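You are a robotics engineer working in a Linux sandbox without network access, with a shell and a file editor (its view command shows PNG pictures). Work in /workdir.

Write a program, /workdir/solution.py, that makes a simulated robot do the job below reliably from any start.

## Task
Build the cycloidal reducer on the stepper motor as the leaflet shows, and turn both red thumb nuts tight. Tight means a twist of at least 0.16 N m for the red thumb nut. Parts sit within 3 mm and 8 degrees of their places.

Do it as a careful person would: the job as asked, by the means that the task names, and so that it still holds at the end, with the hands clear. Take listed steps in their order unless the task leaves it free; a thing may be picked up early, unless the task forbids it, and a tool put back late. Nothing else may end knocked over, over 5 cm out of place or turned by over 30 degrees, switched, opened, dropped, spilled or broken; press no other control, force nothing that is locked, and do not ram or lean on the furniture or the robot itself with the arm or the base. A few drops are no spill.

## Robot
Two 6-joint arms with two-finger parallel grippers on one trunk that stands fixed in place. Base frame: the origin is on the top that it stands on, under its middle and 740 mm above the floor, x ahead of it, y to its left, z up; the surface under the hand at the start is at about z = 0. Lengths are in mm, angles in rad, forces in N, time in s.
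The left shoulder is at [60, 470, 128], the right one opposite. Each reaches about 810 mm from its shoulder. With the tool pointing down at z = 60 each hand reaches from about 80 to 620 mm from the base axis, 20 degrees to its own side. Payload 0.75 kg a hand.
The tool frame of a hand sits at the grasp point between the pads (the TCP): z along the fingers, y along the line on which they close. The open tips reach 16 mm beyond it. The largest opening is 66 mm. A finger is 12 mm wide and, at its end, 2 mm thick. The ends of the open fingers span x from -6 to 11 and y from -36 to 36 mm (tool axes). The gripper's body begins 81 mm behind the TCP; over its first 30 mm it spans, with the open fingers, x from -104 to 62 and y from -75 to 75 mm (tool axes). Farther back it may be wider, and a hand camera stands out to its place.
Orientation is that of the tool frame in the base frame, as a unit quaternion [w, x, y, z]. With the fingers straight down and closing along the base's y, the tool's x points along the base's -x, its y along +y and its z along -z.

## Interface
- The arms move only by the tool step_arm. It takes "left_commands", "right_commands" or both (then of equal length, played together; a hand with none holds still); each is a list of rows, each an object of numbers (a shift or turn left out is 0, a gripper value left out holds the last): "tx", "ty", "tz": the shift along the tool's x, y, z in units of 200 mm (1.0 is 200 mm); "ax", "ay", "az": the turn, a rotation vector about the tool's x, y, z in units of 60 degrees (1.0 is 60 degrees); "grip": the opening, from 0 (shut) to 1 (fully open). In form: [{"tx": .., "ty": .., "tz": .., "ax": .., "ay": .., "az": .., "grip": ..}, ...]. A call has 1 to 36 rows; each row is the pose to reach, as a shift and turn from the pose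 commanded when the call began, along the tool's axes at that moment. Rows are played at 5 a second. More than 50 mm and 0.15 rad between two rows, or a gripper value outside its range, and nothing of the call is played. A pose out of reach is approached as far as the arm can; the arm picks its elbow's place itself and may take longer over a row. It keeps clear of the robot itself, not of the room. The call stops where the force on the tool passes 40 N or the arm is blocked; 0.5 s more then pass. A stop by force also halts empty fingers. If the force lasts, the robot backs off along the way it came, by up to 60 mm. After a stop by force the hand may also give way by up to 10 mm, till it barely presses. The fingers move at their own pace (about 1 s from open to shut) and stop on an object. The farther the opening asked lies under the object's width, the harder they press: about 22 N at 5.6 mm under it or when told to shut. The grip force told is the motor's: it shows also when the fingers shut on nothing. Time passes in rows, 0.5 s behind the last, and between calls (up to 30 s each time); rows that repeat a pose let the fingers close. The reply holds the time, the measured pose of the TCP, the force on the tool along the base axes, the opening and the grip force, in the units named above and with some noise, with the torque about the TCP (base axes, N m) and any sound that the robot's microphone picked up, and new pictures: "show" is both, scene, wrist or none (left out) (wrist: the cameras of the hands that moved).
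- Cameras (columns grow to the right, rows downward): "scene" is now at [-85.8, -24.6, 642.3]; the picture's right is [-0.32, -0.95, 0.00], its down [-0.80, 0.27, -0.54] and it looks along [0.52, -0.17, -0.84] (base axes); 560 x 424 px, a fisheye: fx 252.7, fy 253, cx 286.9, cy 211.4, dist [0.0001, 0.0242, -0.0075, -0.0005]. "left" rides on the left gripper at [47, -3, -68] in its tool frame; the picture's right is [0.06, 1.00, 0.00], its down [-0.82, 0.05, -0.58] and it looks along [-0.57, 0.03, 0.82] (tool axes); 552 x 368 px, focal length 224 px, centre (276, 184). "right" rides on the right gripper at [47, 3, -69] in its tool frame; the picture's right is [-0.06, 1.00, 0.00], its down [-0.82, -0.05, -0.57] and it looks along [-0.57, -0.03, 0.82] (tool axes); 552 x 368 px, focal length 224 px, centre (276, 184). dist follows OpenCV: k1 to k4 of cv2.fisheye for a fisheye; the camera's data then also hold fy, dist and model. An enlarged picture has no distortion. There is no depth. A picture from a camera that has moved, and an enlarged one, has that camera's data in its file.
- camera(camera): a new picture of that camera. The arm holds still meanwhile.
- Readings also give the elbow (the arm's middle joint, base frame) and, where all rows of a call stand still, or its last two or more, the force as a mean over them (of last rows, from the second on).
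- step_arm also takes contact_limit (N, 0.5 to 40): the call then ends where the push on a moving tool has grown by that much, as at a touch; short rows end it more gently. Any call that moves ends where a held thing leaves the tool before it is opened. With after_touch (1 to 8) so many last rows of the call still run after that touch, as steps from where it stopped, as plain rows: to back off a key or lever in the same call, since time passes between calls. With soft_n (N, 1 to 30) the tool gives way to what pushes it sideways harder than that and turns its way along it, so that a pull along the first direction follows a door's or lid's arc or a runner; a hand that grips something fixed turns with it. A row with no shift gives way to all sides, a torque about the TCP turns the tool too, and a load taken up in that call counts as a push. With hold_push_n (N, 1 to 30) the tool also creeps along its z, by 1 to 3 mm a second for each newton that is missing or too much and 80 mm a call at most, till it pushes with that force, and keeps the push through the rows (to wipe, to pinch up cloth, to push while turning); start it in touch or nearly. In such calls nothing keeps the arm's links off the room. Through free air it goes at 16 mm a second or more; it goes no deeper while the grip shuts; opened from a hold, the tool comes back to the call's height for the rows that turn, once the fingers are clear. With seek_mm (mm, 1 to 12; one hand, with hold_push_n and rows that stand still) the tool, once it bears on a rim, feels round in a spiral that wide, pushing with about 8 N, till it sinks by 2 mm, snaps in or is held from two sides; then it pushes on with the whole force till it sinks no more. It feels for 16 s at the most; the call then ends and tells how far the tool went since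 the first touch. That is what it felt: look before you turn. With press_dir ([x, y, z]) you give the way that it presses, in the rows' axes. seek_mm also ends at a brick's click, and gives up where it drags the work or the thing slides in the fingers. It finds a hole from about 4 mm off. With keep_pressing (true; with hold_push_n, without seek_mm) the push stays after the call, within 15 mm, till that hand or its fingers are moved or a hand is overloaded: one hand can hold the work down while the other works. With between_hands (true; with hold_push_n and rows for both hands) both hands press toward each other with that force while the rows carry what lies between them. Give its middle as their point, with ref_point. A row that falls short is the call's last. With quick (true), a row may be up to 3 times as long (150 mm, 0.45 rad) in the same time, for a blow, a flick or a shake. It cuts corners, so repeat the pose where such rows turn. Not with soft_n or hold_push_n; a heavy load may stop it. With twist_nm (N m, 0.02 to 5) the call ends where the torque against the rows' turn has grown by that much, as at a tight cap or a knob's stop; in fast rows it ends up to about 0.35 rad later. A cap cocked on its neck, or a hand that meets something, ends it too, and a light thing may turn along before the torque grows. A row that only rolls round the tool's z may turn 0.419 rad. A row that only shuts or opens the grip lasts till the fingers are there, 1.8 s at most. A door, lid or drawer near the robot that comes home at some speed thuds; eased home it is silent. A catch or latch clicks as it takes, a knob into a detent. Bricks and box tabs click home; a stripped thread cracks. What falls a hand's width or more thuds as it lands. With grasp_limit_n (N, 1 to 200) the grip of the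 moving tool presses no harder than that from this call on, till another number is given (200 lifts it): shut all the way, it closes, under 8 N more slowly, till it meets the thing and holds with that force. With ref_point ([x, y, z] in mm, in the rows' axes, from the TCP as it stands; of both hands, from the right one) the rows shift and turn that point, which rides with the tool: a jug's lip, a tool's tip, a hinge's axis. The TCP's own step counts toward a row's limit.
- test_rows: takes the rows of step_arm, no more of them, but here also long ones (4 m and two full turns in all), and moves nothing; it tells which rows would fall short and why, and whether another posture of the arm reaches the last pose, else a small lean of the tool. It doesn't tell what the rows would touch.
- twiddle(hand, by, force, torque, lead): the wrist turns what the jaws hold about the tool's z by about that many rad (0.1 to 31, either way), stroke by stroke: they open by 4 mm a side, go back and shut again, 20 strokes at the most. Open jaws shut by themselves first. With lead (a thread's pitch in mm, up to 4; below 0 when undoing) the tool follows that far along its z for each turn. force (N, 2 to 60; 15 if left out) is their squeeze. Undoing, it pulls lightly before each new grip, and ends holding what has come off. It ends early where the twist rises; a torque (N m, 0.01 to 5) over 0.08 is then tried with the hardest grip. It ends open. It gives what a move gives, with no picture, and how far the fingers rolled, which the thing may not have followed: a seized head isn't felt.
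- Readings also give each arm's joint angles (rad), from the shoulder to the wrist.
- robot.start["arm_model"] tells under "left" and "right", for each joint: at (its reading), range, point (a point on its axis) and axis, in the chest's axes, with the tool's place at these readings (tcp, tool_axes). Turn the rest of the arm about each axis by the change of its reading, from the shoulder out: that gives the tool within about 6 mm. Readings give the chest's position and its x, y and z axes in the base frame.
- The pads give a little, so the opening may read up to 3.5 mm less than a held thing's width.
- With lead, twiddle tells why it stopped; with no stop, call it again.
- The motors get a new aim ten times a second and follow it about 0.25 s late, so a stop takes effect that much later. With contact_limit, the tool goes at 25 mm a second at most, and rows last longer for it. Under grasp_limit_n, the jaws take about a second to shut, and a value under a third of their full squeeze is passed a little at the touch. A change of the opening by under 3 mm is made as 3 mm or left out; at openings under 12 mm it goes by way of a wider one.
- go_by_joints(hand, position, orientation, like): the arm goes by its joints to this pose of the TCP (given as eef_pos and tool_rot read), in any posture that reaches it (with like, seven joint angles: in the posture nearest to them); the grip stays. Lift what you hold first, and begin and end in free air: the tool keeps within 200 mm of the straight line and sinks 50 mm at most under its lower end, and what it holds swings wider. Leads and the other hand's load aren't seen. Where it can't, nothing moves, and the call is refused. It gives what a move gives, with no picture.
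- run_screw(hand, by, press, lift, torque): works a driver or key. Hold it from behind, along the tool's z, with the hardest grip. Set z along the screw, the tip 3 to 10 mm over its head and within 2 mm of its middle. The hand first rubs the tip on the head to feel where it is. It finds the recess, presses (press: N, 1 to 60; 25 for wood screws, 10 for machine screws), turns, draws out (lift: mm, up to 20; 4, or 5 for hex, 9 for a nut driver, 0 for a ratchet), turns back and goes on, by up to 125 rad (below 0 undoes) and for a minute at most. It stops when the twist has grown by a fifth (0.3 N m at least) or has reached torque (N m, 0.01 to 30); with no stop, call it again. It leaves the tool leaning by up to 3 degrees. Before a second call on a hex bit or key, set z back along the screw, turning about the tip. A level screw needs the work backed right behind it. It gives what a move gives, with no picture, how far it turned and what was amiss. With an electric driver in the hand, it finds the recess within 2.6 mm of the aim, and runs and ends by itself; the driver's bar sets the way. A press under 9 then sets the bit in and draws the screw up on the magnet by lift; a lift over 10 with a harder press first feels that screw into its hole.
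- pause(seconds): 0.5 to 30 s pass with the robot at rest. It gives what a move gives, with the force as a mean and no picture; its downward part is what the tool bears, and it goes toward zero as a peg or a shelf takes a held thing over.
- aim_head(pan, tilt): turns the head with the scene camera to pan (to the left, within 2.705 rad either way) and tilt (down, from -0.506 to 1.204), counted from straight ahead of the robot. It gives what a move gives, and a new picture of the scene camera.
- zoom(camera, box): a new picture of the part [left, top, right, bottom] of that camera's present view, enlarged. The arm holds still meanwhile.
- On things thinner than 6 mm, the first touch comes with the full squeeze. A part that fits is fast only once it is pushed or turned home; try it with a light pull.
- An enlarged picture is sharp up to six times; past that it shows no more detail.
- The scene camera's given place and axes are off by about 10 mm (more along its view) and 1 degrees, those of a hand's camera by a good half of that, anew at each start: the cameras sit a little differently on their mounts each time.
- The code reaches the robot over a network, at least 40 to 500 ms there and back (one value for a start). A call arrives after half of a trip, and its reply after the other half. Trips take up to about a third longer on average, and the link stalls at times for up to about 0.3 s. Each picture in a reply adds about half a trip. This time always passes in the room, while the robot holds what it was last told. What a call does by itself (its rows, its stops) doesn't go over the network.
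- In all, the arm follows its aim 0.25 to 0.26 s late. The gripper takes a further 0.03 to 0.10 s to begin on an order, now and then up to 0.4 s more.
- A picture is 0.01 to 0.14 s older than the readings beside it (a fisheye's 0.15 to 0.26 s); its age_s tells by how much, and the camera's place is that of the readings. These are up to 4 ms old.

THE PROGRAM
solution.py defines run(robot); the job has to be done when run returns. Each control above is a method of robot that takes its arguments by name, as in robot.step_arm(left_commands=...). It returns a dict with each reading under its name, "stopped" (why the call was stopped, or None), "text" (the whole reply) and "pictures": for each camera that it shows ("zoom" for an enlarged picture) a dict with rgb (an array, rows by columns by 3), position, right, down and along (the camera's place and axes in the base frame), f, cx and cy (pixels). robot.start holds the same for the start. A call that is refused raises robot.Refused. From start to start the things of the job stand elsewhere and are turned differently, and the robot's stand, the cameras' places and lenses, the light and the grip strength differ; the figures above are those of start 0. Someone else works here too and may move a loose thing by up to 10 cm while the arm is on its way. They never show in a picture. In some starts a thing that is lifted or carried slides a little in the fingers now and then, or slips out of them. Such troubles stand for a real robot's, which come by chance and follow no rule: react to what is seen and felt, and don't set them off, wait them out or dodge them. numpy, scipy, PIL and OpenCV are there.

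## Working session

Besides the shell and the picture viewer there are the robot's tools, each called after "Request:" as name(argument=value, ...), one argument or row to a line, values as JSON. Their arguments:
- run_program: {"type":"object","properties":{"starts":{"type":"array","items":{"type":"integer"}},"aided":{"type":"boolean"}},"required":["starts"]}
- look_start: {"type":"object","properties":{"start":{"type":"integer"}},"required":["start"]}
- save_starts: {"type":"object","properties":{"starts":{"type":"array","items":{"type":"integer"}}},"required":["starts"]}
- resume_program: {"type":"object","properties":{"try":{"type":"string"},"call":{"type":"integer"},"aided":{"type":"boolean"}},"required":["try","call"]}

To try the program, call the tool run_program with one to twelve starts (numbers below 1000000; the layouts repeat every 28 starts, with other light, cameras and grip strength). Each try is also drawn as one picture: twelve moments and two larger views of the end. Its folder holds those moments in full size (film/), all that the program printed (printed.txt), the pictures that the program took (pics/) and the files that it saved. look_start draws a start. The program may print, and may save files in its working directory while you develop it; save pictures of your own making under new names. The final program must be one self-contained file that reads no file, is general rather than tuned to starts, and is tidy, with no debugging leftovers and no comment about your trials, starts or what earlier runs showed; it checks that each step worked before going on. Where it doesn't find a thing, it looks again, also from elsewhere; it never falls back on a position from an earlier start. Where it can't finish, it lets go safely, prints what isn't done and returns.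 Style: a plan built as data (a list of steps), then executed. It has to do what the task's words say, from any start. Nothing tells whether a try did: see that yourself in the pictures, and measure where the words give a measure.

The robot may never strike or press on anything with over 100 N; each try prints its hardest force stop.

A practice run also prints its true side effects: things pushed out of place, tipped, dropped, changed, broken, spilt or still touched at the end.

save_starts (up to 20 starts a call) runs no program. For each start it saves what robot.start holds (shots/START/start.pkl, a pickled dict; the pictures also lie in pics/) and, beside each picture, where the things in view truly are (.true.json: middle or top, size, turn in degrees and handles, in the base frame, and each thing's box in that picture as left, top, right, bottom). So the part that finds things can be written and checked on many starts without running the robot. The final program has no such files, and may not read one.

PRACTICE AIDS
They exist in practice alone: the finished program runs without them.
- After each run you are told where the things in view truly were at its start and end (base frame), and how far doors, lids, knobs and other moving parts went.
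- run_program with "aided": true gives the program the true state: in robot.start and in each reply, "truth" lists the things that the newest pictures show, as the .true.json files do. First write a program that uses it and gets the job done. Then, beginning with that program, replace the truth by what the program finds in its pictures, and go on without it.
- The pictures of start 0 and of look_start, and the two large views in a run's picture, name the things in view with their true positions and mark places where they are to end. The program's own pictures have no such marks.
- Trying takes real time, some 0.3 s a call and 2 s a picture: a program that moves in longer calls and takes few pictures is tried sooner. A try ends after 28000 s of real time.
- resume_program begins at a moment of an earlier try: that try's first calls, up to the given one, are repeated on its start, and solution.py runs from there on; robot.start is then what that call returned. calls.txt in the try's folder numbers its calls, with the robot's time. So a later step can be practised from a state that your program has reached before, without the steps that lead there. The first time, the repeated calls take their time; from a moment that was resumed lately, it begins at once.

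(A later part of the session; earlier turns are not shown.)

```bash
cd /workdir; ls; wc -l src/*.py dev/final_v3.py
```

```text
build.py
dev
mont.py
pics
runs
shots
showtruth.py
solution.py
src
start0
   117 src/a_geom.py
   180 src/b_shapes.py
   207 src/c_vision.py
   226 src/d_arm.py
   199 src/e_bench.py
   510 src/f_hand.py
   463 src/g_job.py
    33 src/h_plan.py
  1771 dev/final_v3.py
  3706 total
```

```bash
cd /workdir; diff -r dev/src_047 src | head -600
```

```text
diff -r dev/src_047/a_geom.py src/a_geom.py
55a56,60
> def backed(T, distance):
>     """Tool pose T, drawn back along the fingers."""
>     return T @ pose((0, 0, -distance))
> 
> 
diff -r dev/src_047/b_shapes.py src/b_shapes.py
136a137,140
> DISC_BACK = Shape(slabs=[(lobed_outline(), 10.2, 20)],
>                   rims=[(0, 0, 0, 13), (0, 0, 20, 8.64)] + [(x, y, 20, 6.93) for x, y in HOLES])
> COVER_BACK = Shape(slabs=[(eared_outline(47), 11.75, 15.75)], clear=True, pitch=1.0,
>                    rims=[(0, 0, 0, 12.7), (0, 0, 15.75, 12.7)] + [(x, y, 15.75, 3.8) for x, y in POSTS])
144a149
> PAD_MIDDLE, OVERLAP = 2.5, 4.0      # where the pads hold a part: along the tool's x, and behind their tips
diff -r dev/src_047/e_bench.py src/e_bench.py
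17c17
<         self.middle = np.array([0, 0, self.height / 2])
---
>         self.middle, self.waist = np.array([0, 0, self.height / 2]), np.array([0, 0, hold + OVERLAP])
45a46,57
> class Upturned(Kind):
>     """A flat sort of part as it lies upside down.  The fingers close along its x axis turned by across, and aside."""
> 
>     def __init__(self, kind, shape, width, hold, across, aside):
>         super().__init__(kind.name, shape, 0, kind.hues, width, hold, kind.period, 0, kind.bulk)
>         self.across, self.waist[0], self.bulk[:, 3] = across, aside, self.height
>         self.flip = pose(2 * self.middle, (np.pi, 0, 0))
> 
>     def square(self, T, yaw):
>         return yaw + wrap(heading(T) + self.across + TURN / 4 - yaw, self.period)
> 
> 
52a65,66
> UPTURNED = {DISCS: Upturned(DISCS, DISC_BACK, 58, 10.0, TURN / 12, 0),      # taken between the lobes
>             COVERS: Upturned(COVERS, COVER_BACK, 39, 12.0, 0, 27.5)}        # taken by the bore and the rim
125a140,145
>     def buries(self, points):
>         """Whether some of the points lie deep inside the fitted parts."""
>         points = points[points[:, 2] > PLATE_HEIGHT]
>         return any(clearance(points, stand(part.pose, part.kind.bulk)) < -14
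>                    for part in self.parts if part.stage > LOOSE and len(points))
> 
172c192
<         """The best fit of the clear cover anywhere on the table in this picture, with its pose."""
---
>         """The best fit of the clear cover, either way up, on the table in this picture, with its pose."""
177,178c197,199
<         return view.hunt(COVER, centre, places, far=(5, 5, 1), turns=np.arange(16) * np.pi / 16,
<                          spread=(5, 5, 3, 0.01, 0.01, 0.2))
---
>         return max((view.hunt(shape, centre, places, far=(5, 5, 1), turns=np.arange(16) * np.pi / 16,
>                               spread=(5, 5, 3, 0.01, 0.01, 0.2)) for shape in (COVER, COVER_BACK)),
>                    key=lambda found: found[0])
diff -r dev/src_047/f_hand.py src/f_hand.py
7d6
< PAD_MIDDLE, OVERLAP = 2.5, 4.0              # where the pads hold a part: along the tool's x, and behind their tips
13a13,17
> def leaning(waist, yaw, lean):
>     """The tool pose with the pads at this point and the fingers leaning from straight down towards yaw."""
>     return downward(waist, yaw) @ pose(turn=(0, -lean, 0)) @ pose((-PAD_MIDDLE, 0, OVERLAP - TIP_REACH))
> 
> 
16c20
<     waist = carry(T, (0, 0, kind.hold + OVERLAP))
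---
>     waist = carry(T, kind.waist)
18c22
<     return downward(waist, yaw) @ pose(turn=(0, -lean, 0)) @ pose((-PAD_MIDDLE, 0, OVERLAP - TIP_REACH))
---
>     return leaning(waist, yaw, lean)
154c158,166
<         pixel, attitudes = view.project(carry(inv(view.pose), point)), kind.attitudes()
---
>         def fit_at(side, level):
>             return self.rummage(zoom, side, [on_line(T, level) for T in side.attitudes()])
> 
>         def convincing(fit):
>             edge_on = kind.shape.slabs and abs(unit(fit.T[:3, 3]) @ fit.T[:3, 2]) < 0.3
>             return (fit.share > (0.55 if kind is FLANGES else 0.65) and fit.hits > 100 and not edge_on
>                     and not self.bench.buries(carry(zoom.pose @ fit.T, kind.shape.corners)))
> 
>         pixel = view.project(carry(inv(view.pose), point))
156,160c168,176
<                         if np.linalg.norm((on_line(attitudes[0], level) - self.bench.motor)[:2, 3]) < 75]
<         zoom = self.closer(view, kind, on_line(attitudes[0], levels[-1]), kind.radius)
<         fit = max((self.rummage(zoom, kind, [on_line(T, level) for T in attitudes]) for level in levels), key=Fit.worth)
<         note('madeout', self, fit, zoom, kind.shape, zoom.pose @ fit.T)
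<         return zoom.pose @ fit.T if fit.share > 0.65 and fit.hits > 100 else None
---
>                         if np.linalg.norm((on_line(pose(), level) - self.bench.motor)[:2, 3]) < 75]
>         zoom = self.closer(view, kind, on_line(pose(), levels[-1]), kind.radius)
>         fits = [max((fit_at(kind, level) for level in levels), key=Fit.worth)]
>         if kind in UPTURNED:
>             fits.append(fit_at(UPTURNED[kind], 0))
>             fits[1].T = fits[1].T @ UPTURNED[kind].flip
>         note('madeouts', self, fits, zoom, kind.shape)
>         fit = max(filter(convincing, fits), key=lambda fit: fit.share, default=None)
>         return None if fit is None else zoom.pose @ fit.T
226c242
<         if fit.share < 0.6:
---
>         if fit.share < 0.55:
279c295
<         self.opening = kind.width + PICK_SLACK
---
>         self.opening = min(kind.width + PICK_SLACK, FULL_GAP)
281c297
<         self.travel(raised(clasp(kind, part.pose, yaw, lean), above + 28))
---
>         self.travel(backed(clasp(kind, part.pose, yaw, lean), above + 28))
283c299
<         self.settle(raised(clasp(kind, part.pose, kind.square(part.pose, yaw), lean), above + 6), 2.5)
---
>         self.settle(backed(clasp(kind, part.pose, kind.square(part.pose, yaw), lean), above + 6), 2.5)
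295c311
<             grasp[1, 3] -= carry(grasp, (0, 0, kind.hold))[1]
---
>             grasp[1, 3] -= carry(grasp, kind.waist)[1]
321a338,355
> 
>     def tip_over(self, options):
>         """Holds the part at the first of these tool poses with a clear way, lets go, and withdraws to its partner."""
>         T, away = options[self.travel(*(raised(T, 15) for T, _ in options))]
>         self.settle(T, 2.5)
>         note('tipped', self, self.foot(np.eye(4)), slant(self.here() @ self.grasp), self.q)
>         self.grip(self.part.kind.width + PICK_SLACK)
>         self.part.pose, self.part = standing(backed(T, 35)), None
>         self.glide(away, learn=False)
>         self.glide(raised(away, 60))
> 
>     def push(self, T, shift):
>         """Lowers the shut fingers to tool pose T, moves them along the table by this shift, and lifts them."""
>         self.grip(0)
>         self.travel(raised(T, 50))
>         self.glide(T)
>         self.glide(pose(shift) @ T, learn=False)
>         self.glide(pose(0.8 * shift + 50 * UP) @ T, learn=False)
diff -r dev/src_047/g_job.py src/g_job.py
7a8
> TAKE_LEAN, TIP_LEAN = -0.65, 1.3            # of the fingers, before and after they tip an upturned part over
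75c76
<             if share > 0.6:
---
>             if share > 0.5:
135,136c136,138
<             room, beside = self.bench.room(carry(T, body), part), carry(inv(part.pose) @ T, body)
<             if room > margin and clearance(beside[beside[:, 2] > 0], kind.bulk) > 0:
---
>             room = min(self.bench.room(carry(backed(T, far), body), part) for far in ((0, 40) if lean else (0,)))
>             beside = carry(inv(part.pose) @ T, body)
>             if room > margin and (isinstance(kind, Upturned) or clearance(beside[beside[:, 2] > 0], kind.bulk) > 0):
243a246,305
>     def pushes(self, hand, part):
>         """The ways in which shut fingers can push a part into the open: merit, hand, first tool pose and shift."""
>         body, middle = hand_points(0), part.middle() * (1, 1, 0)
>         for way in np.c_[ring(1, 16), np.zeros(16)]:
>             rooms = [self.bench.room(middle[None] + far * way, part) for far in range(0, 61, 15)]
>             start, shift = middle - (part.kind.radius + 22) * way, (part.kind.radius + 47) * way
>             for yaw, lean in grid(np.arange(12) * TURN / 12, span(0.6, 0.3)) if min(rooms) > rooms[0] - 1 else ():
>                 T = leaning(start + 10 * UP, yaw, lean)
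>                 if off_table(T) and all(map(hand.reaches, (raised(T, 50), T, pose(shift) @ T))):
>                     room = min(self.bench.room(carry(T, body) + share * shift, part if share else None)
>                                for share in np.linspace(0, 1, 6))
>                     if room > MARGINS[0]:
>                         merit = min(rooms[-1], 60) + 2 * min(room, 10) - 10 * abs(lean) - abs(hand.posture(T)[0][5])
>                         yield merit + CHANCE.normal(0, self.troubles), hand, T, shift
> 
>     def nudge(self, part):
>         """Pushes a part that the fingers cannot get round out into the open; tells whether there was a way."""
>         options = [option for hand in self.hands for option in self.pushes(hand, part)]
>         if not options or part.middle()[2] > PLATE_HEIGHT / 2:
>             return False
>         _, hand, T, shift = max(options, key=lambda option: option[0])
>         note('nudge', hand, part.kind.name, part.middle(), T[:3, 3], T[:3, 2], shift)
>         self.take_turn(hand)
>         hand.push(T, shift)
>         part.pose, part.stage = pose(0.7 * shift) @ part.pose, DOUBTFUL
>         return True
> 
>     def tippings(self, hand):
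>         """Where the hand can stand its upturned part on edge, leaning towards it: merit, tool pose, and way out."""
>         part, body = hand.part, hand_points(FULL_GAP)
>         height = max(50, 1 - carry(leaning(0 * UP, 0, TIP_LEAN) @ hand.grasp, part.kind.shape.corners)[:, 2].min())
>         for spot in self.free_spots(part)[:200:4]:
>             for way in np.c_[ring(1, 16), np.zeros(16)]:
>                 T, away = (leaning(spot[:3, 3] + ahead * way + height * UP, azimuth(way), lean)
>                            for ahead, lean in ((35, TIP_LEAN), (-65, 0.8)))
>                 q = hand.posture(T)[0]
>                 if (q[4] > 0.7 and abs(q[3]) < 2.2 and abs(hand.posture(away)[0] - q).max() < 1.2
>                         and all(map(hand.reaches, (T, raised(T, 40), away, backed(T, 200))))):
>                     room = min(self.bench.room(points, part) for points in
>                                (carry(T, body), carry(away, body), carry(T @ hand.grasp, part.kind.shape.corners)))
>                     if room > 12:
>                         yield min(room, 40) - 10 * abs(q[3]) + CHANCE.normal(0, 5 * self.troubles), T, away
> 
>     def turn_over(self, part):
>         """Tips a flat part that lies upside down over onto its face, or else moves it to where that can be done."""
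>         def takings(upturned):
>             return [(merit, hand, yaw) for hand in self.hands for merit, yaw in self.grips(hand, upturned, TAKE_LEAN)]
> 
>         kind, part.kind = part.kind, UPTURNED[part.kind]
>         part.pose = part.pose @ part.kind.flip
>         choice = max(takings(part), key=lambda option: option[0], default=None)
>         if choice is not None:
>             _, hand, yaw = choice
>             note('relay', hand, 'turn over', part.pose[:2, 3], yaw, TAKE_LEAN, (0, 0))
>             self.pick(hand, part, yaw, TAKE_LEAN)
>             hand.tip_over([option[1:] for option in sorted(self.tippings(hand), key=lambda option: -option[0])[:8]])
>         elif not (self.shift(part, takings) or self.nudge(part)):
>             raise Trouble("the upturned %s cannot be picked up" % kind.name)
>         part.kind = kind
> 
267a330,331
>         if part.kind in UPTURNED and slant(part.pose) > TURN / 4:
>             return self.turn_over(part)
275c339
<         if not any(self.shift(part, can_rise, tilt) for tilt in TILTS):
---
>         if not (any(self.shift(part, can_rise, tilt) for tilt in TILTS) or self.nudge(part)):
```

```bash
cd /workdir; cat src/g_job.py src/h_plan.py
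```

```text
# ---------------------------------------------------------------- the job

MOST_ACTIONS, MOST_TROUBLES = 70, 7         # in all; in a row
TILTS = (0, 0.15, 0.3, 0.45, 1.57, 1.72, 1.87)      # left at the first four a part rights itself; at the others it lies
MARGINS = (2.0, 0.0)                        # the room left round the open hand: as a rule, and for want of better
TAKE_LEAN, TIP_LEAN = -0.65, 1.3            # of the fingers, before and after they tip an upturned part over
SHARED_PLACE = (180, 0)                     # on the table, where both hands reach


class Job:
    """Carries out the steps of the plan with both hands."""

    def __init__(self, robot):
        self.robot, self.bench = robot, Bench()
        self.hands = [Hand(robot, side, self.bench) for side in ("left", "right")]
        self.head_error, self.troubles = None, 0

    def take_turn(self, hand):
        """Clears the way for one hand."""
        for other in self.hands:
            if other is not hand:
                other.park()

    def tile(self, view, centre, half):
        """An enlarged picture from the head of a square of the table; view is the head's present picture."""
        box = view.box(centre + grid((-half, half), (-half, half), [0]))
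        tile = View(self.robot.zoom(camera="scene", box=box)["pictures"]["zoom"])
        tile.pose = view.pose @ inv(view.given) @ tile.given
        return tile

    def find_motor(self, view):
        """Finds the motor from the head, and corrects the head camera's pose by it; tells whether it was there."""
        doubt = dict(far=(12, 12, 35), turns=span(0.2, 0.1), spread=(10, 10, 10, 0.02, 0.02, 0.1))
        centre = np.array([300, 0, PLATE_HEIGHT])
        places = centre + grid(span(130, 3), span(180, 3), [0])
        guess = self.tile(view, centre, 250).hunt(MOTOR, centre, places, **doubt)[1]
        tile = self.tile(view, guess[:3, 3] * (1, 1, 0), 130)
        fit = tile.search(MOTOR, inv(tile.pose) @ pose(guess[:3, 3]), **doubt)
        note('scene motor %.2f' % fit.share)
        if fit.share > 0.6:
            seen = tile.pose @ fit.T
            self.bench.motor = pose((*seen[:2, 3], PLATE_HEIGHT), (0, 0, heading(seen)))
            self.head_error = self.bench.motor @ inv(seen)
            view.pose = self.head_error @ view.given
        return fit.share > 0.6

    def lost(self, step):
        return self.bench.sheet is None

    def get_bearings(self, step):
        """Takes the hands out of the head's sight, finds the motor and the leaflet, and lists the parts."""
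        for hand in self.hands:
            hand.jump(hand.posture(hand.rest)[0])
        for pan, tilt in ((0.0, 1.05), (0.2, 0.95), (-0.2, 1.15)):
            view = View(self.robot.aim_head(pan=pan, tilt=tilt)["pictures"]["scene"])
            if self.find_motor(view) and self.bench.find_sheet(self.tile(view, (480, 0, 0), 330)):
                return self.survey(view, LOOSE)
        raise Trouble("the motor or the leaflet is not in sight")

    def survey(self, view, stage):
        """Lists the parts off the motor anew from the head; those in a new place get this stage.

        Known parts that the head does not see are kept while some are missing.
        """
        bench = self.bench
        tiles = [self.tile(view, (260, y, 0), 230) for y in (170, -190)]
        bench.find_border(tiles[0])
        known = [part for part in bench.parts if part.stage <= LOOSE]
        bench.forget(*known)
        for tile in tiles:
            bench.notice(tile, 900)
        if COVERS in bench.missing():
            share, T = max(map(bench.find_cover, tiles), key=lambda found: found[0])
            if share > 0.5:
                bench.parts.append(Part(COVERS, standing(T)))
        for part in bench.parts:
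            unmoved = any(old.stage == LOOSE and part.near(old.kind, old.pose[:3, 3]) for old in known)
            if part.stage == LOOSE and not unmoved:
                part.stage = stage
        for old in known:
            if old.kind in bench.missing() and not bench.knows(old.kind, old.pose[:3, 3]):
                bench.parts.append(old)
        note('parts', None, ' '.join('%s%s(%d,%d)' % (p.kind.name[:3], '?' * (not p.stage), *p.pose[:2, 3]) for p in bench.parts if p.stage <= LOOSE))

    def overlook(self, place):
        """Brings the nearer hand over this place, and returns it."""
        hand = self.hands[int(place[1] < 0)]
        self.take_turn(hand)
        hand.overlook(np.array(place))
        return hand

    def muster(self, kind):
        """Looks with the hands at the doubtful parts of this kind, and then everywhere till none is missing."""
        doubtful, (x, y) = self.bench.having(kind, DOUBTFUL), self.bench.motor[:2, 3]
        self.bench.forget(*doubtful)
        for place in ([part.pose[:2, 3] for part in doubtful] * 3 + [(x, y), (x + 90, y + 30), (x + 90, y - 30), (x, y)]
                      + [(px, side * py) for px, py in ((200, 60), (400, 220), (200, 250)) for side in (1, -1)]):
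            with suppress(Trouble):
                if kind in self.bench.missing():
                    self.overlook(place).seek(kind)

    def untaught(self, step):
        return [hand for hand in self.hands if not hand.taught]

    def teach(self, step):
        """Lets one hand learn its errors from its fingertips and from four sights of the motor."""
        hand, motor = self.untaught(step)[0], self.bench.motor[:3, 3] * (1, 1, 0)
        self.take_turn(hand)
        hand.forget()
        outward = unit(motor - hand.shoulder * (1, 1, 0))
        doubts, fingers_seen = [8.0, 10.0, 14.0, 35.0], hand.sight_fingers()
        for turn, height, back in ((0, 215, 0), (1.4, 185, 30), (-1.4, 185, 30), (0, 160, 0),
                                   (0.7, 200, 15), (-0.7, 200, 15), (2.1, 185, 30), (-2.1, 185, 30)):
            hand.travel(downward(motor - back * outward + height * UP, azimuth(outward) + turn))
            fingers_seen = fingers_seen or hand.sight_fingers()
            view = hand.look()
            with suppress(Trouble):
                hand.sight_motor(view, doubts[-1])
                doubts.pop()
                self.bench.notice(view, 200)
            if not doubts:
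                break
        hand.taught = fingers_seen and not doubts
        if not hand.taught:
            raise Trouble("the %s hand cannot tell where it is" % hand.side)

    def grips(self, hand, part, lean=0.0, margin=MARGINS[0]):
        """The yaws at which the hand can take a part, with their merits; repeated trouble shuffles those."""
        kind, body = part.kind, hand_points(part.kind.width + PICK_SLACK)
        for yaw in np.unique(wrap(kind.square(part.pose, np.arange(24) * TURN / 24)).round(4)):
            T = clasp(kind, part.pose, yaw, lean)
            if not (hand.reaches(T) and hand.reaches(raised(T, 45)) and off_table(T)):
                continue
            room = min(self.bench.room(carry(backed(T, far), body), part) for far in ((0, 40) if lean else (0,)))
            beside = carry(inv(part.pose) @ T, body)
            if room > margin and (isinstance(kind, Upturned) or clearance(beside[beside[:, 2] > 0], kind.bulk) > 0):
                sight = np.linspace(carry(part.pose, (0, 0, kind.height)), carry(raised(T, 20), hand.mount()[:3, 3]), 8)
                headroom = self.bench.room(carry(T, body[body[:, 2] < -80]), part)
                merit = (min(room, 12) + min(self.bench.room(sight, part), 10) / 2 + min(headroom, 50) / 10
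                         - 25 * abs(lean) - abs(hand.posture(T)[0][5]))
                yield merit + CHANCE.normal(0, 2 * max(self.troubles - 1, 0)), yaw

    def stance(self, hand, part, grasp, goal, period):
        """The best of the poses like goal in which the hand can leave the part, with its merit."""
        kind, best = part.kind, (None, None)
        body = hand_points(kind.width + RELEASE_SLACK)
        for turn in np.arange(0, TURN - 0.01, period or TURN / 24):
            T = goal @ spin(turn) @ inv(grasp)
            farther = pose(6 * unit((T[:3, 3] - hand.shoulder) * (1, 1, 0)))
            if not (hand.reaches(farther @ raised(T, 50)) and hand.reaches(T)):
                continue
            room = self.bench.room(carry(T, body[body[:, 2] < TIP_REACH - 2]), part)
            if goal[2, 3] < PLATE_HEIGHT / 2:
                room = min(room, self.bench.room(carry(goal @ spin(turn), kind.points), part) - 10)
            aside = np.linalg.norm((carry(T, hand.mount()[:3, 3]) - self.bench.motor[:3, 3])[:2])
            merit = min(room, 6) - aside / 15 - max(0, abs(hand.posture(T)[0][5]) - 2.2) * 8
            if kind is NUTS:
                merit -= 3 * max(hand.posture(T)[0][5] + 1, 0)
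            if room > 1.5 and (best[0] is None or merit > best[0]):
                best = (merit, goal @ spin(turn))
        return best

    def deliveries(self, parts, goals):
        """The ways to bring one of these parts straight to the motor: merit, hand, part, yaw and goal.

        What only one hand can reach has more merit.
        """
        def alone(hand, T):
            return not any(other.reaches(raised(clasp(kind, T, 0), 45)) for other in self.hands if other is not hand)

        kind = parts[0].kind
        for hand in self.hands:
            ends = None
            for part in parts:
                for merit, yaw in self.grips(hand, part):
                    if kind.period or ends is None:
                        grasp = inv(clasp(kind, part.pose, yaw)) @ part.pose
                        ends = [(self.stance(hand, part, grasp, goal, kind.period)[0], goal) for goal in goals]
                        ends = [(worth + 8 * alone(hand, goal), goal) for worth, goal in ends if worth is not None]
                    for worth, goal in ends:
                        yield merit + worth + 12 * alone(hand, part.pose), hand, part, yaw, goal

    def free_spots(self, part):
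        """Places on the table with room for the part, the roomy ones between the arms first."""
        places = grid(np.arange(120, 400, 12), span(276, 12), [0])
        rooms = np.array([self.bench.room(place[None], part) for place in places]) - part.kind.radius
        merits = (np.minimum(rooms, 40) - abs(places[:, 1]) / 10 - places[:, 0] / 30
                  - np.maximum(190 - np.hypot(*places[:, :2].T), 0) / 3)
        return [pose(places[index]) for index in np.argsort(-merits) if rooms[index] > 12]

    def berths(self, hand, part, grasp, spots, tilt):
        """The poses in which the hand can leave a part on these spots, tipped by tilt so that the hand leans less.

        A part that lies is laid across the table, where a leaning hand has most room to take it again.
        """
        tip = part.kind.resting(pose(turn=tilt * unit(np.cross(UP, grasp[2, :3]))))
        tip = spin(TURN / 4 - azimuth(tip[:, 2])) @ tip
        for spot in spots if off_table(tip @ inv(grasp)) else ():
            T = self.stance(hand, part, grasp @ inv(tip), spot, np.pi * (tilt > 1))[1]
            if T is not None:
                yield T @ tip

    def put_aside(self, hand, wishes=()):
        """Leaves the held part as upright as can be, on the first of these spots that suits or on any free one.

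        If it sits too awkwardly for that, it is left as it hangs, with the fingertips just off the table.
        """
        part, spots = hand.part, [*wishes, *self.free_spots(hand.part)]
        poses = list(islice((T for tilt in TILTS for T in self.berths(hand, part, hand.grasp, spots, tilt)), 5))
        hanging = downward((TIP_REACH + 4) * UP, heading(hand.here()) + np.pi) @ hand.grasp
        hanging = max(hanging, part.kind.resting(hanging), key=lambda T: T[2, 3])
        poses += [spot @ hanging for spot in spots[:60:6] if hand.reaches(spot @ hanging @ inv(hand.grasp))]
        hand.set_down(poses)

    def pick(self, hand, part, yaw, lean):
        """Lets the hand take a part.  The flange's pins are looked at first, by a hand that has a good view of them."""
        def outlook(scout):
            return min(sum(room > 0 for room, _ in scout.side_views(part)), 3) + CHANCE.normal(0, self.troubles)

        if part.kind is FLANGES and part.stage == LOOSE:
            scout = max(sorted(self.hands, key=lambda other: other is not hand), key=outlook)
            self.take_turn(scout)
            scout.sight_pins(part)
        self.take_turn(hand)
        hand.pick(part, yaw, lean)

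    def shift(self, part, suits, tilt=0.0, margin=MARGINS[0]):
        """Moves a part to a free spot that suits; tells whether there was a way."""
        spots = self.free_spots(part)
        grips = [(merit, hand, yaw, lean) for hand in self.hands for lean in span(0.75, 0.15)
                 for merit, yaw in sorted(self.grips(hand, part, lean, margin))[-2:]]
        for _, hand, yaw, lean in sorted(grips, key=lambda grip: -grip[0]):
            start = part.pose
            for T in self.berths(hand, part, inv(clasp(part.kind, start, yaw, lean)) @ start, spots, tilt):
                part.pose = T
                found, part.pose = suits(part), start
                if found:
                    note('relay', hand, part.kind.name, part.pose[:2, 3], yaw, lean, T[:2, 3], tilt)
                    self.pick(hand, part, yaw, lean)
                    self.put_aside(hand, [pose(T[:3, 3] * (1, 1, 0))])
                    return True
        return False

    def pushes(self, hand, part):
        """The ways in which shut fingers can push a part into the open: merit, hand, first tool pose and shift."""
        body, middle = hand_points(0), part.middle() * (1, 1, 0)
        for way in np.c_[ring(1, 16), np.zeros(16)]:
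            rooms = [self.bench.room(middle[None] + far * way, part) for far in range(0, 61, 15)]
            start, shift = middle - (part.kind.radius + 22) * way, (part.kind.radius + 47) * way
            for yaw, lean in grid(np.arange(12) * TURN / 12, span(0.6, 0.3)) if min(rooms) > rooms[0] - 1 else ():
                T = leaning(start + 10 * UP, yaw, lean)
                if off_table(T) and all(map(hand.reaches, (raised(T, 50), T, pose(shift) @ T))):
                    room = min(self.bench.room(carry(T, body) + share * shift, part if share else None)
                               for share in np.linspace(0, 1, 6))
                    if room > MARGINS[0]:
                        merit = min(rooms[-1], 60) + 2 * min(room, 10) - 10 * abs(lean) - abs(hand.posture(T)[0][5])
                        yield merit + CHANCE.normal(0, self.troubles), hand, T, shift

    def nudge(self, part):
        """Pushes a part that the fingers cannot get round out into the open; tells whether there was a way."""
        options = [option for hand in self.hands for option in self.pushes(hand, part)]
        if not options or part.middle()[2] > PLATE_HEIGHT / 2:
            return False
        _, hand, T, shift = max(options, key=lambda option: option[0])
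        note('nudge', hand, part.kind.name, part.middle(), T[:3, 3], T[:3, 2], shift)
        self.take_turn(hand)
        hand.push(T, shift)
        part.pose, part.stage = pose(0.7 * shift) @ part.pose, DOUBTFUL
        return True

    def tippings(self, hand):
        """Where the hand can stand its upturned part on edge, leaning towards it: merit, tool pose, and way out."""
        part, body = hand.part, hand_points(FULL_GAP)
        height = max(50, 1 - carry(leaning(0 * UP, 0, TIP_LEAN) @ hand.grasp, part.kind.shape.corners)[:, 2].min())
        for spot in self.free_spots(part)[:200:4]:
            for way in np.c_[ring(1, 16), np.zeros(16)]:
                T, away = (leaning(spot[:3, 3] + ahead * way + height * UP, azimuth(way), lean)
                           for ahead, lean in ((35, TIP_LEAN), (-65, 0.8)))
                q = hand.posture(T)[0]
                if (q[4] > 0.7 and abs(q[3]) < 2.2 and abs(hand.posture(away)[0] - q).max() < 1.2
                        and all(map(hand.reaches, (T, raised(T, 40), away, backed(T, 200))))):
                    room = min(self.bench.room(points, part) for points in
                               (carry(T, body), carry(away, body), carry(T @ hand.grasp, part.kind.shape.corners)))
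                    if room > 12:
                        yield min(room, 40) - 10 * abs(q[3]) + CHANCE.normal(0, 5 * self.troubles), T, away

    def turn_over(self, part):
        """Tips a flat part that lies upside down over onto its face, or else moves it to where that can be done."""
        def takings(upturned):
            return [(merit, hand, yaw) for hand in self.hands for merit, yaw in self.grips(hand, upturned, TAKE_LEAN)]

        kind, part.kind = part.kind, UPTURNED[part.kind]
        part.pose = part.pose @ part.kind.flip
        choice = max(takings(part), key=lambda option: option[0], default=None)
        if choice is not None:
            _, hand, yaw = choice
            note('relay', hand, 'turn over', part.pose[:2, 3], yaw, TAKE_LEAN, (0, 0))
            self.pick(hand, part, yaw, TAKE_LEAN)
            hand.tip_over([option[1:] for option in sorted(self.tippings(hand), key=lambda option: -option[0])[:8]])
        elif not (self.shift(part, takings) or self.nudge(part)):
            raise Trouble("the upturned %s cannot be picked up" % kind.name)
        part.kind = kind

    def relay(self, parts, goals):
        """Moves one of these parts to where a hand can bring it straight to the motor, or else makes room there.

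        Parts that cannot be had become doubtful: a closer look may show that they are not what they seemed.
        """
        def remoteness(part):
            return np.linalg.norm(part.pose[:2, 3] - SHARED_PLACE)

        others = [part for part in sorted(self.bench.parts, key=remoteness)
                  if part.stage == LOOSE and part not in parts and remoteness(part) < 160]
        if not (any(self.shift(part, lambda moved: any(self.deliveries([moved], goals)), 0.0, margin)
                    for margin in MARGINS for part in parts)
                or any(self.shift(part, lambda moved: remoteness(moved) > 180) for part in others)):
            for part in parts:
                part.stage = DOUBTFUL
            raise Trouble("no %s can be reached" % parts[0].kind.name)

    def retrieve(self, part, goals):
        """Accepts a fallen part that sits at one of the goals; any other is put on the table, more nearly upright."""
        def can_rise(moved):
            return slant(moved.pose) < 1 or any(clasp(moved.kind, moved.pose, yaw, lean)[:, 2] @ moved.pose[:, 2] < 0
                                                for hand in self.hands for lean in (-0.6, 0.6)
                                                for _, yaw in self.grips(hand, moved, lean))

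        if part.kind in UPTURNED and slant(part.pose) > TURN / 4:
            return self.turn_over(part)
        period = part.kind.period or 1e-3
        for goal in goals:
            off = inv(goal) @ part.pose
            if np.hypot(*off[:2, 3]) < 5 and off[2, 3] < 6 and slant(off) < 0.25:
                goal = inv(self.bench.motor) @ goal @ spin(period * round(heading(off) / period))
                with suppress(Trouble):
                    return self.accept(self.overlook(part.pose[:2, 3]), part, goal)
        if not (any(self.shift(part, can_rise, tilt) for tilt in TILTS) or self.nudge(part)):
            raise Trouble("the fallen %s cannot be picked up" % part.kind.name)

    def accept(self, hand, part, goal):
        """Counts a part as fitted once the hand has seen it at pose goal on the motor."""
        lies = hand.confirm(part, goal, 2.2)
        note('radial', hand, '%.2f' % (np.hypot(*lies[:2, 3]) - np.hypot(*goal[:2, 3])))
        part.off = pose((*carry(lies, (0, 0, part.kind.height))[:2], goal[2, 3]), (0, 0, heading(lies))) @ inv(goal)
        part.pose, part.stage = self.bench.motor @ goal, FITTED

    def vacant(self, step):
        """The poses of this step on the motor at which it is not done yet."""
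        if self.bench.motor is None:
            return step.places
        taken = [part.pose[:2, 3] for part in self.bench.parts if part.stage >= step.stage and part.kind is step.kind]
        goals = [self.bench.motor @ place for place in step.places]
        return [goal for goal in goals if all(np.linalg.norm(goal[:2, 3] - place) > 10 for place in taken)]

    def fit(self, step):
        """Brings one part of this step to its place."""
        motor, kind, goals = self.bench.motor, step.kind, self.vacant(step)
        self.muster(kind)
        fallen, parts = self.bench.having(kind, DOUBTFUL), self.bench.having(kind, LOOSE)
        if fallen:
            return self.retrieve(fallen[0], goals)
        if not parts:
            raise Trouble("no %s is to be seen" % kind.name)
        choice = max(self.deliveries(parts, goals), key=lambda option: option[0], default=None)
        if choice is None:
            return self.relay(parts, goals)
        _, hand, part, yaw, goal = choice
        note('choice', hand, kind.name, part.pose[:2, 3], yaw)
        self.pick(hand, part, yaw, 0.0)
        goal = self.stance(hand, part, hand.grasp, goal, kind.period)[1]
        if goal is None:
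            raise Trouble("the %s sits badly in the %s hand" % (kind.name, hand.side))
        goal = inv(motor) @ goal
        offs = {other.kind: other.off for other in self.bench.parts if other.stage > LOOSE}
        gates = [offs.get(guide, np.eye(4)) @ raised(goal, height - goal[2, 3]) for height, guide in step.gates]
        seen = hand.seat(goal, gates, step.outward)
        if kind is NUTS:
            part.stage = FITTED
            hand.stroke((seen @ goal)[:3, 3], 0)
        hand.release()
        part.pose, part.stage = motor @ goal, DOUBTFUL
        self.accept(hand, part, goal)

    def tighten(self, step):
        """Turns one of the nuts on the studs down to its place, and tight."""
        motor, options = self.bench.motor, []
        for hand in self.hands:
            for goal in self.vacant(step):
                nut = min(self.bench.parts, key=lambda part: np.linalg.norm(part.pose[:3, 3] - goal[:3, 3]))
                T = self.stance(hand, nut, NUT_GRASP, raised(goal, 7), 0)[1]
                if T is not None:
                    options.append((np.linalg.norm(T[:3, 3] - hand.shoulder), hand, nut, inv(motor) @ goal, T))
        if not options:
            raise Trouble("no hand reaches the nut")
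        _, hand, nut, goal, T = min(options, key=lambda option: option[0])
        note('choice', hand, 'turn')
        self.take_turn(hand)
        hand.opening = NUTS.width + RELEASE_SLACK
        for height, far in ((28, 6.0), (12, 5.0)):
            hand.travel(raised(T, height) @ inv(NUT_GRASP))
            seen, lies = hand.inspect(nut, raised(goal, 3.5), far)
        if lies is None or np.linalg.norm(lies[:2, 3] - goal[:2, 3]) > 2:
            nut.stage = DOUBTFUL
            raise Trouble("the nut is not on its stud")
        hand.part = nut
        twist = hand.run_down(carry(seen, (*goal[:2, 3], lies[2, 3])), (seen @ goal)[2, 3])
        note('tight', hand, twist)
        hand.release()
        nut.pose = motor @ goal
        hand.confirm(nut, goal, 1.0)
        if twist < TIGHT:
            raise Trouble("the nut took only %.2f N m" % twist)
        nut.stage = TIGHTENED
        print("The %s hand has tightened a nut with %.2f N m." % (hand.side, twist))

    def let_go(self):
        """Empties and parks both hands."""
        for hand in sorted(self.hands, key=lambda hand: hand.here()[2, 3]):
            hand.regain_step()
            if hand.part and hand.part.stage > LOOSE:
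                hand.part = None
            elif not hand.holds():
                self.bench.forget(hand.part)
                hand.part = None
            if not hand.part and hand.opening == 0:
                hand.grip(hand.gap + RELEASE_SLACK)
            if hand.here()[2, 3] < 150:
                hand.glide(raised(hand.here(), min(150 - hand.here()[2, 3], 45)), learn=False)
            if hand.part:
                self.put_aside(hand)
            hand.park()

    def recover(self):
        """Clears the hands away and looks where the parts are now."""
        if self.bench.sheet is not None:
            self.let_go()
            view = View(self.robot.camera(camera="scene")["pictures"]["scene"])
            view.pose = self.head_error @ view.given
            self.survey(view, DOUBTFUL)
            note('world')

    def carry_out(self, plan):
        """Works on the first step that is not done, till all are or there is too much trouble; returns those left."""
        for _ in range(MOST_ACTIONS):
            step = next((step for step in plan if step.left(self, step)), None)
            if step is None or self.troubles == MOST_TROUBLES:
                break
            try:
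                if self.troubles:
                    self.recover()
                note('CHECKPOINT', self)
                step.action(self, step)
                self.troubles = 0
            except Exception as trouble:
                note('TROUBLE', None, trouble)
                print("Trouble while trying to %s: %s." % (step.text, trouble))
                self.troubles += 1
        for _ in range(3 if self.bench.sheet is not None else 0):
            with suppress(Exception):
                self.let_go()
        return [step for step in plan if step.left(self, step)]


# ---------------------------------------------------------------- the plan

# A step's action is repeated while something is left of it.  It brings parts of one kind to a stage, at these places
# on the motor.  gates: the heights of a part's foot at which it meets a guide, each with the kind of part that the
# guide belongs to; outward: how far a part with play is pushed away from the shaft.
Step = namedtuple("Step", "text action left kind stage places gates outward", defaults=[None, None, (), (), 0.0])

PLAN = [
    Step("find the motor, the leaflet and the parts", Job.get_bearings, Job.lost),
    Step("let both hands learn where they truly are", Job.teach, Job.untaught),
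    Step("slide the seven rollers onto the pins", Job.fit, Job.vacant, ROLLERS, FITTED,
         [pose((*pin, 0)) for pin in PINS], [(PIN_TOP, None)], 1.5),
    Step("set the lobed disc on the cam", Job.fit, Job.vacant, DISCS, FITTED,
         [pose((CAM_OFFSET, 0, 0), (0, 0, TURN / 12))], [(SHAFT_TOP, None), (CAM_TOP, None), (16, None)]),
    Step("set the output flange's pins into the disc", Job.fit, Job.vacant, FLANGES, FITTED,
         [pose((0, 0, 3), (0, 0, TURN / 12))], [(17, None), (9.8, DISCS)]),
    Step("lay the cover over the flange and the studs", Job.fit, Job.vacant, COVERS, FITTED,
         [pose((0, 0, 26))], [(50, FLANGES), (46, FLANGES), (STUD_TOP, None)]),
    Step("start both red thumb nuts on the studs", Job.fit, Job.vacant, NUTS, FITTED,
         [pose((*post, STUD_TOP - 1.4)) for post in POSTS], [(STUD_TOP, None)]),
    Step("turn both red thumb nuts tight", Job.tighten, Job.vacant, NUTS, TIGHTENED,
         [pose((*post, 30)) for post in POSTS]),
]


def run(robot):
    left = Job(robot).carry_out(PLAN)
    for step in left:
        print("Not done: %s." % step.text)
    if not left:
        print("The reducer is built, and both nuts are tight.")
```

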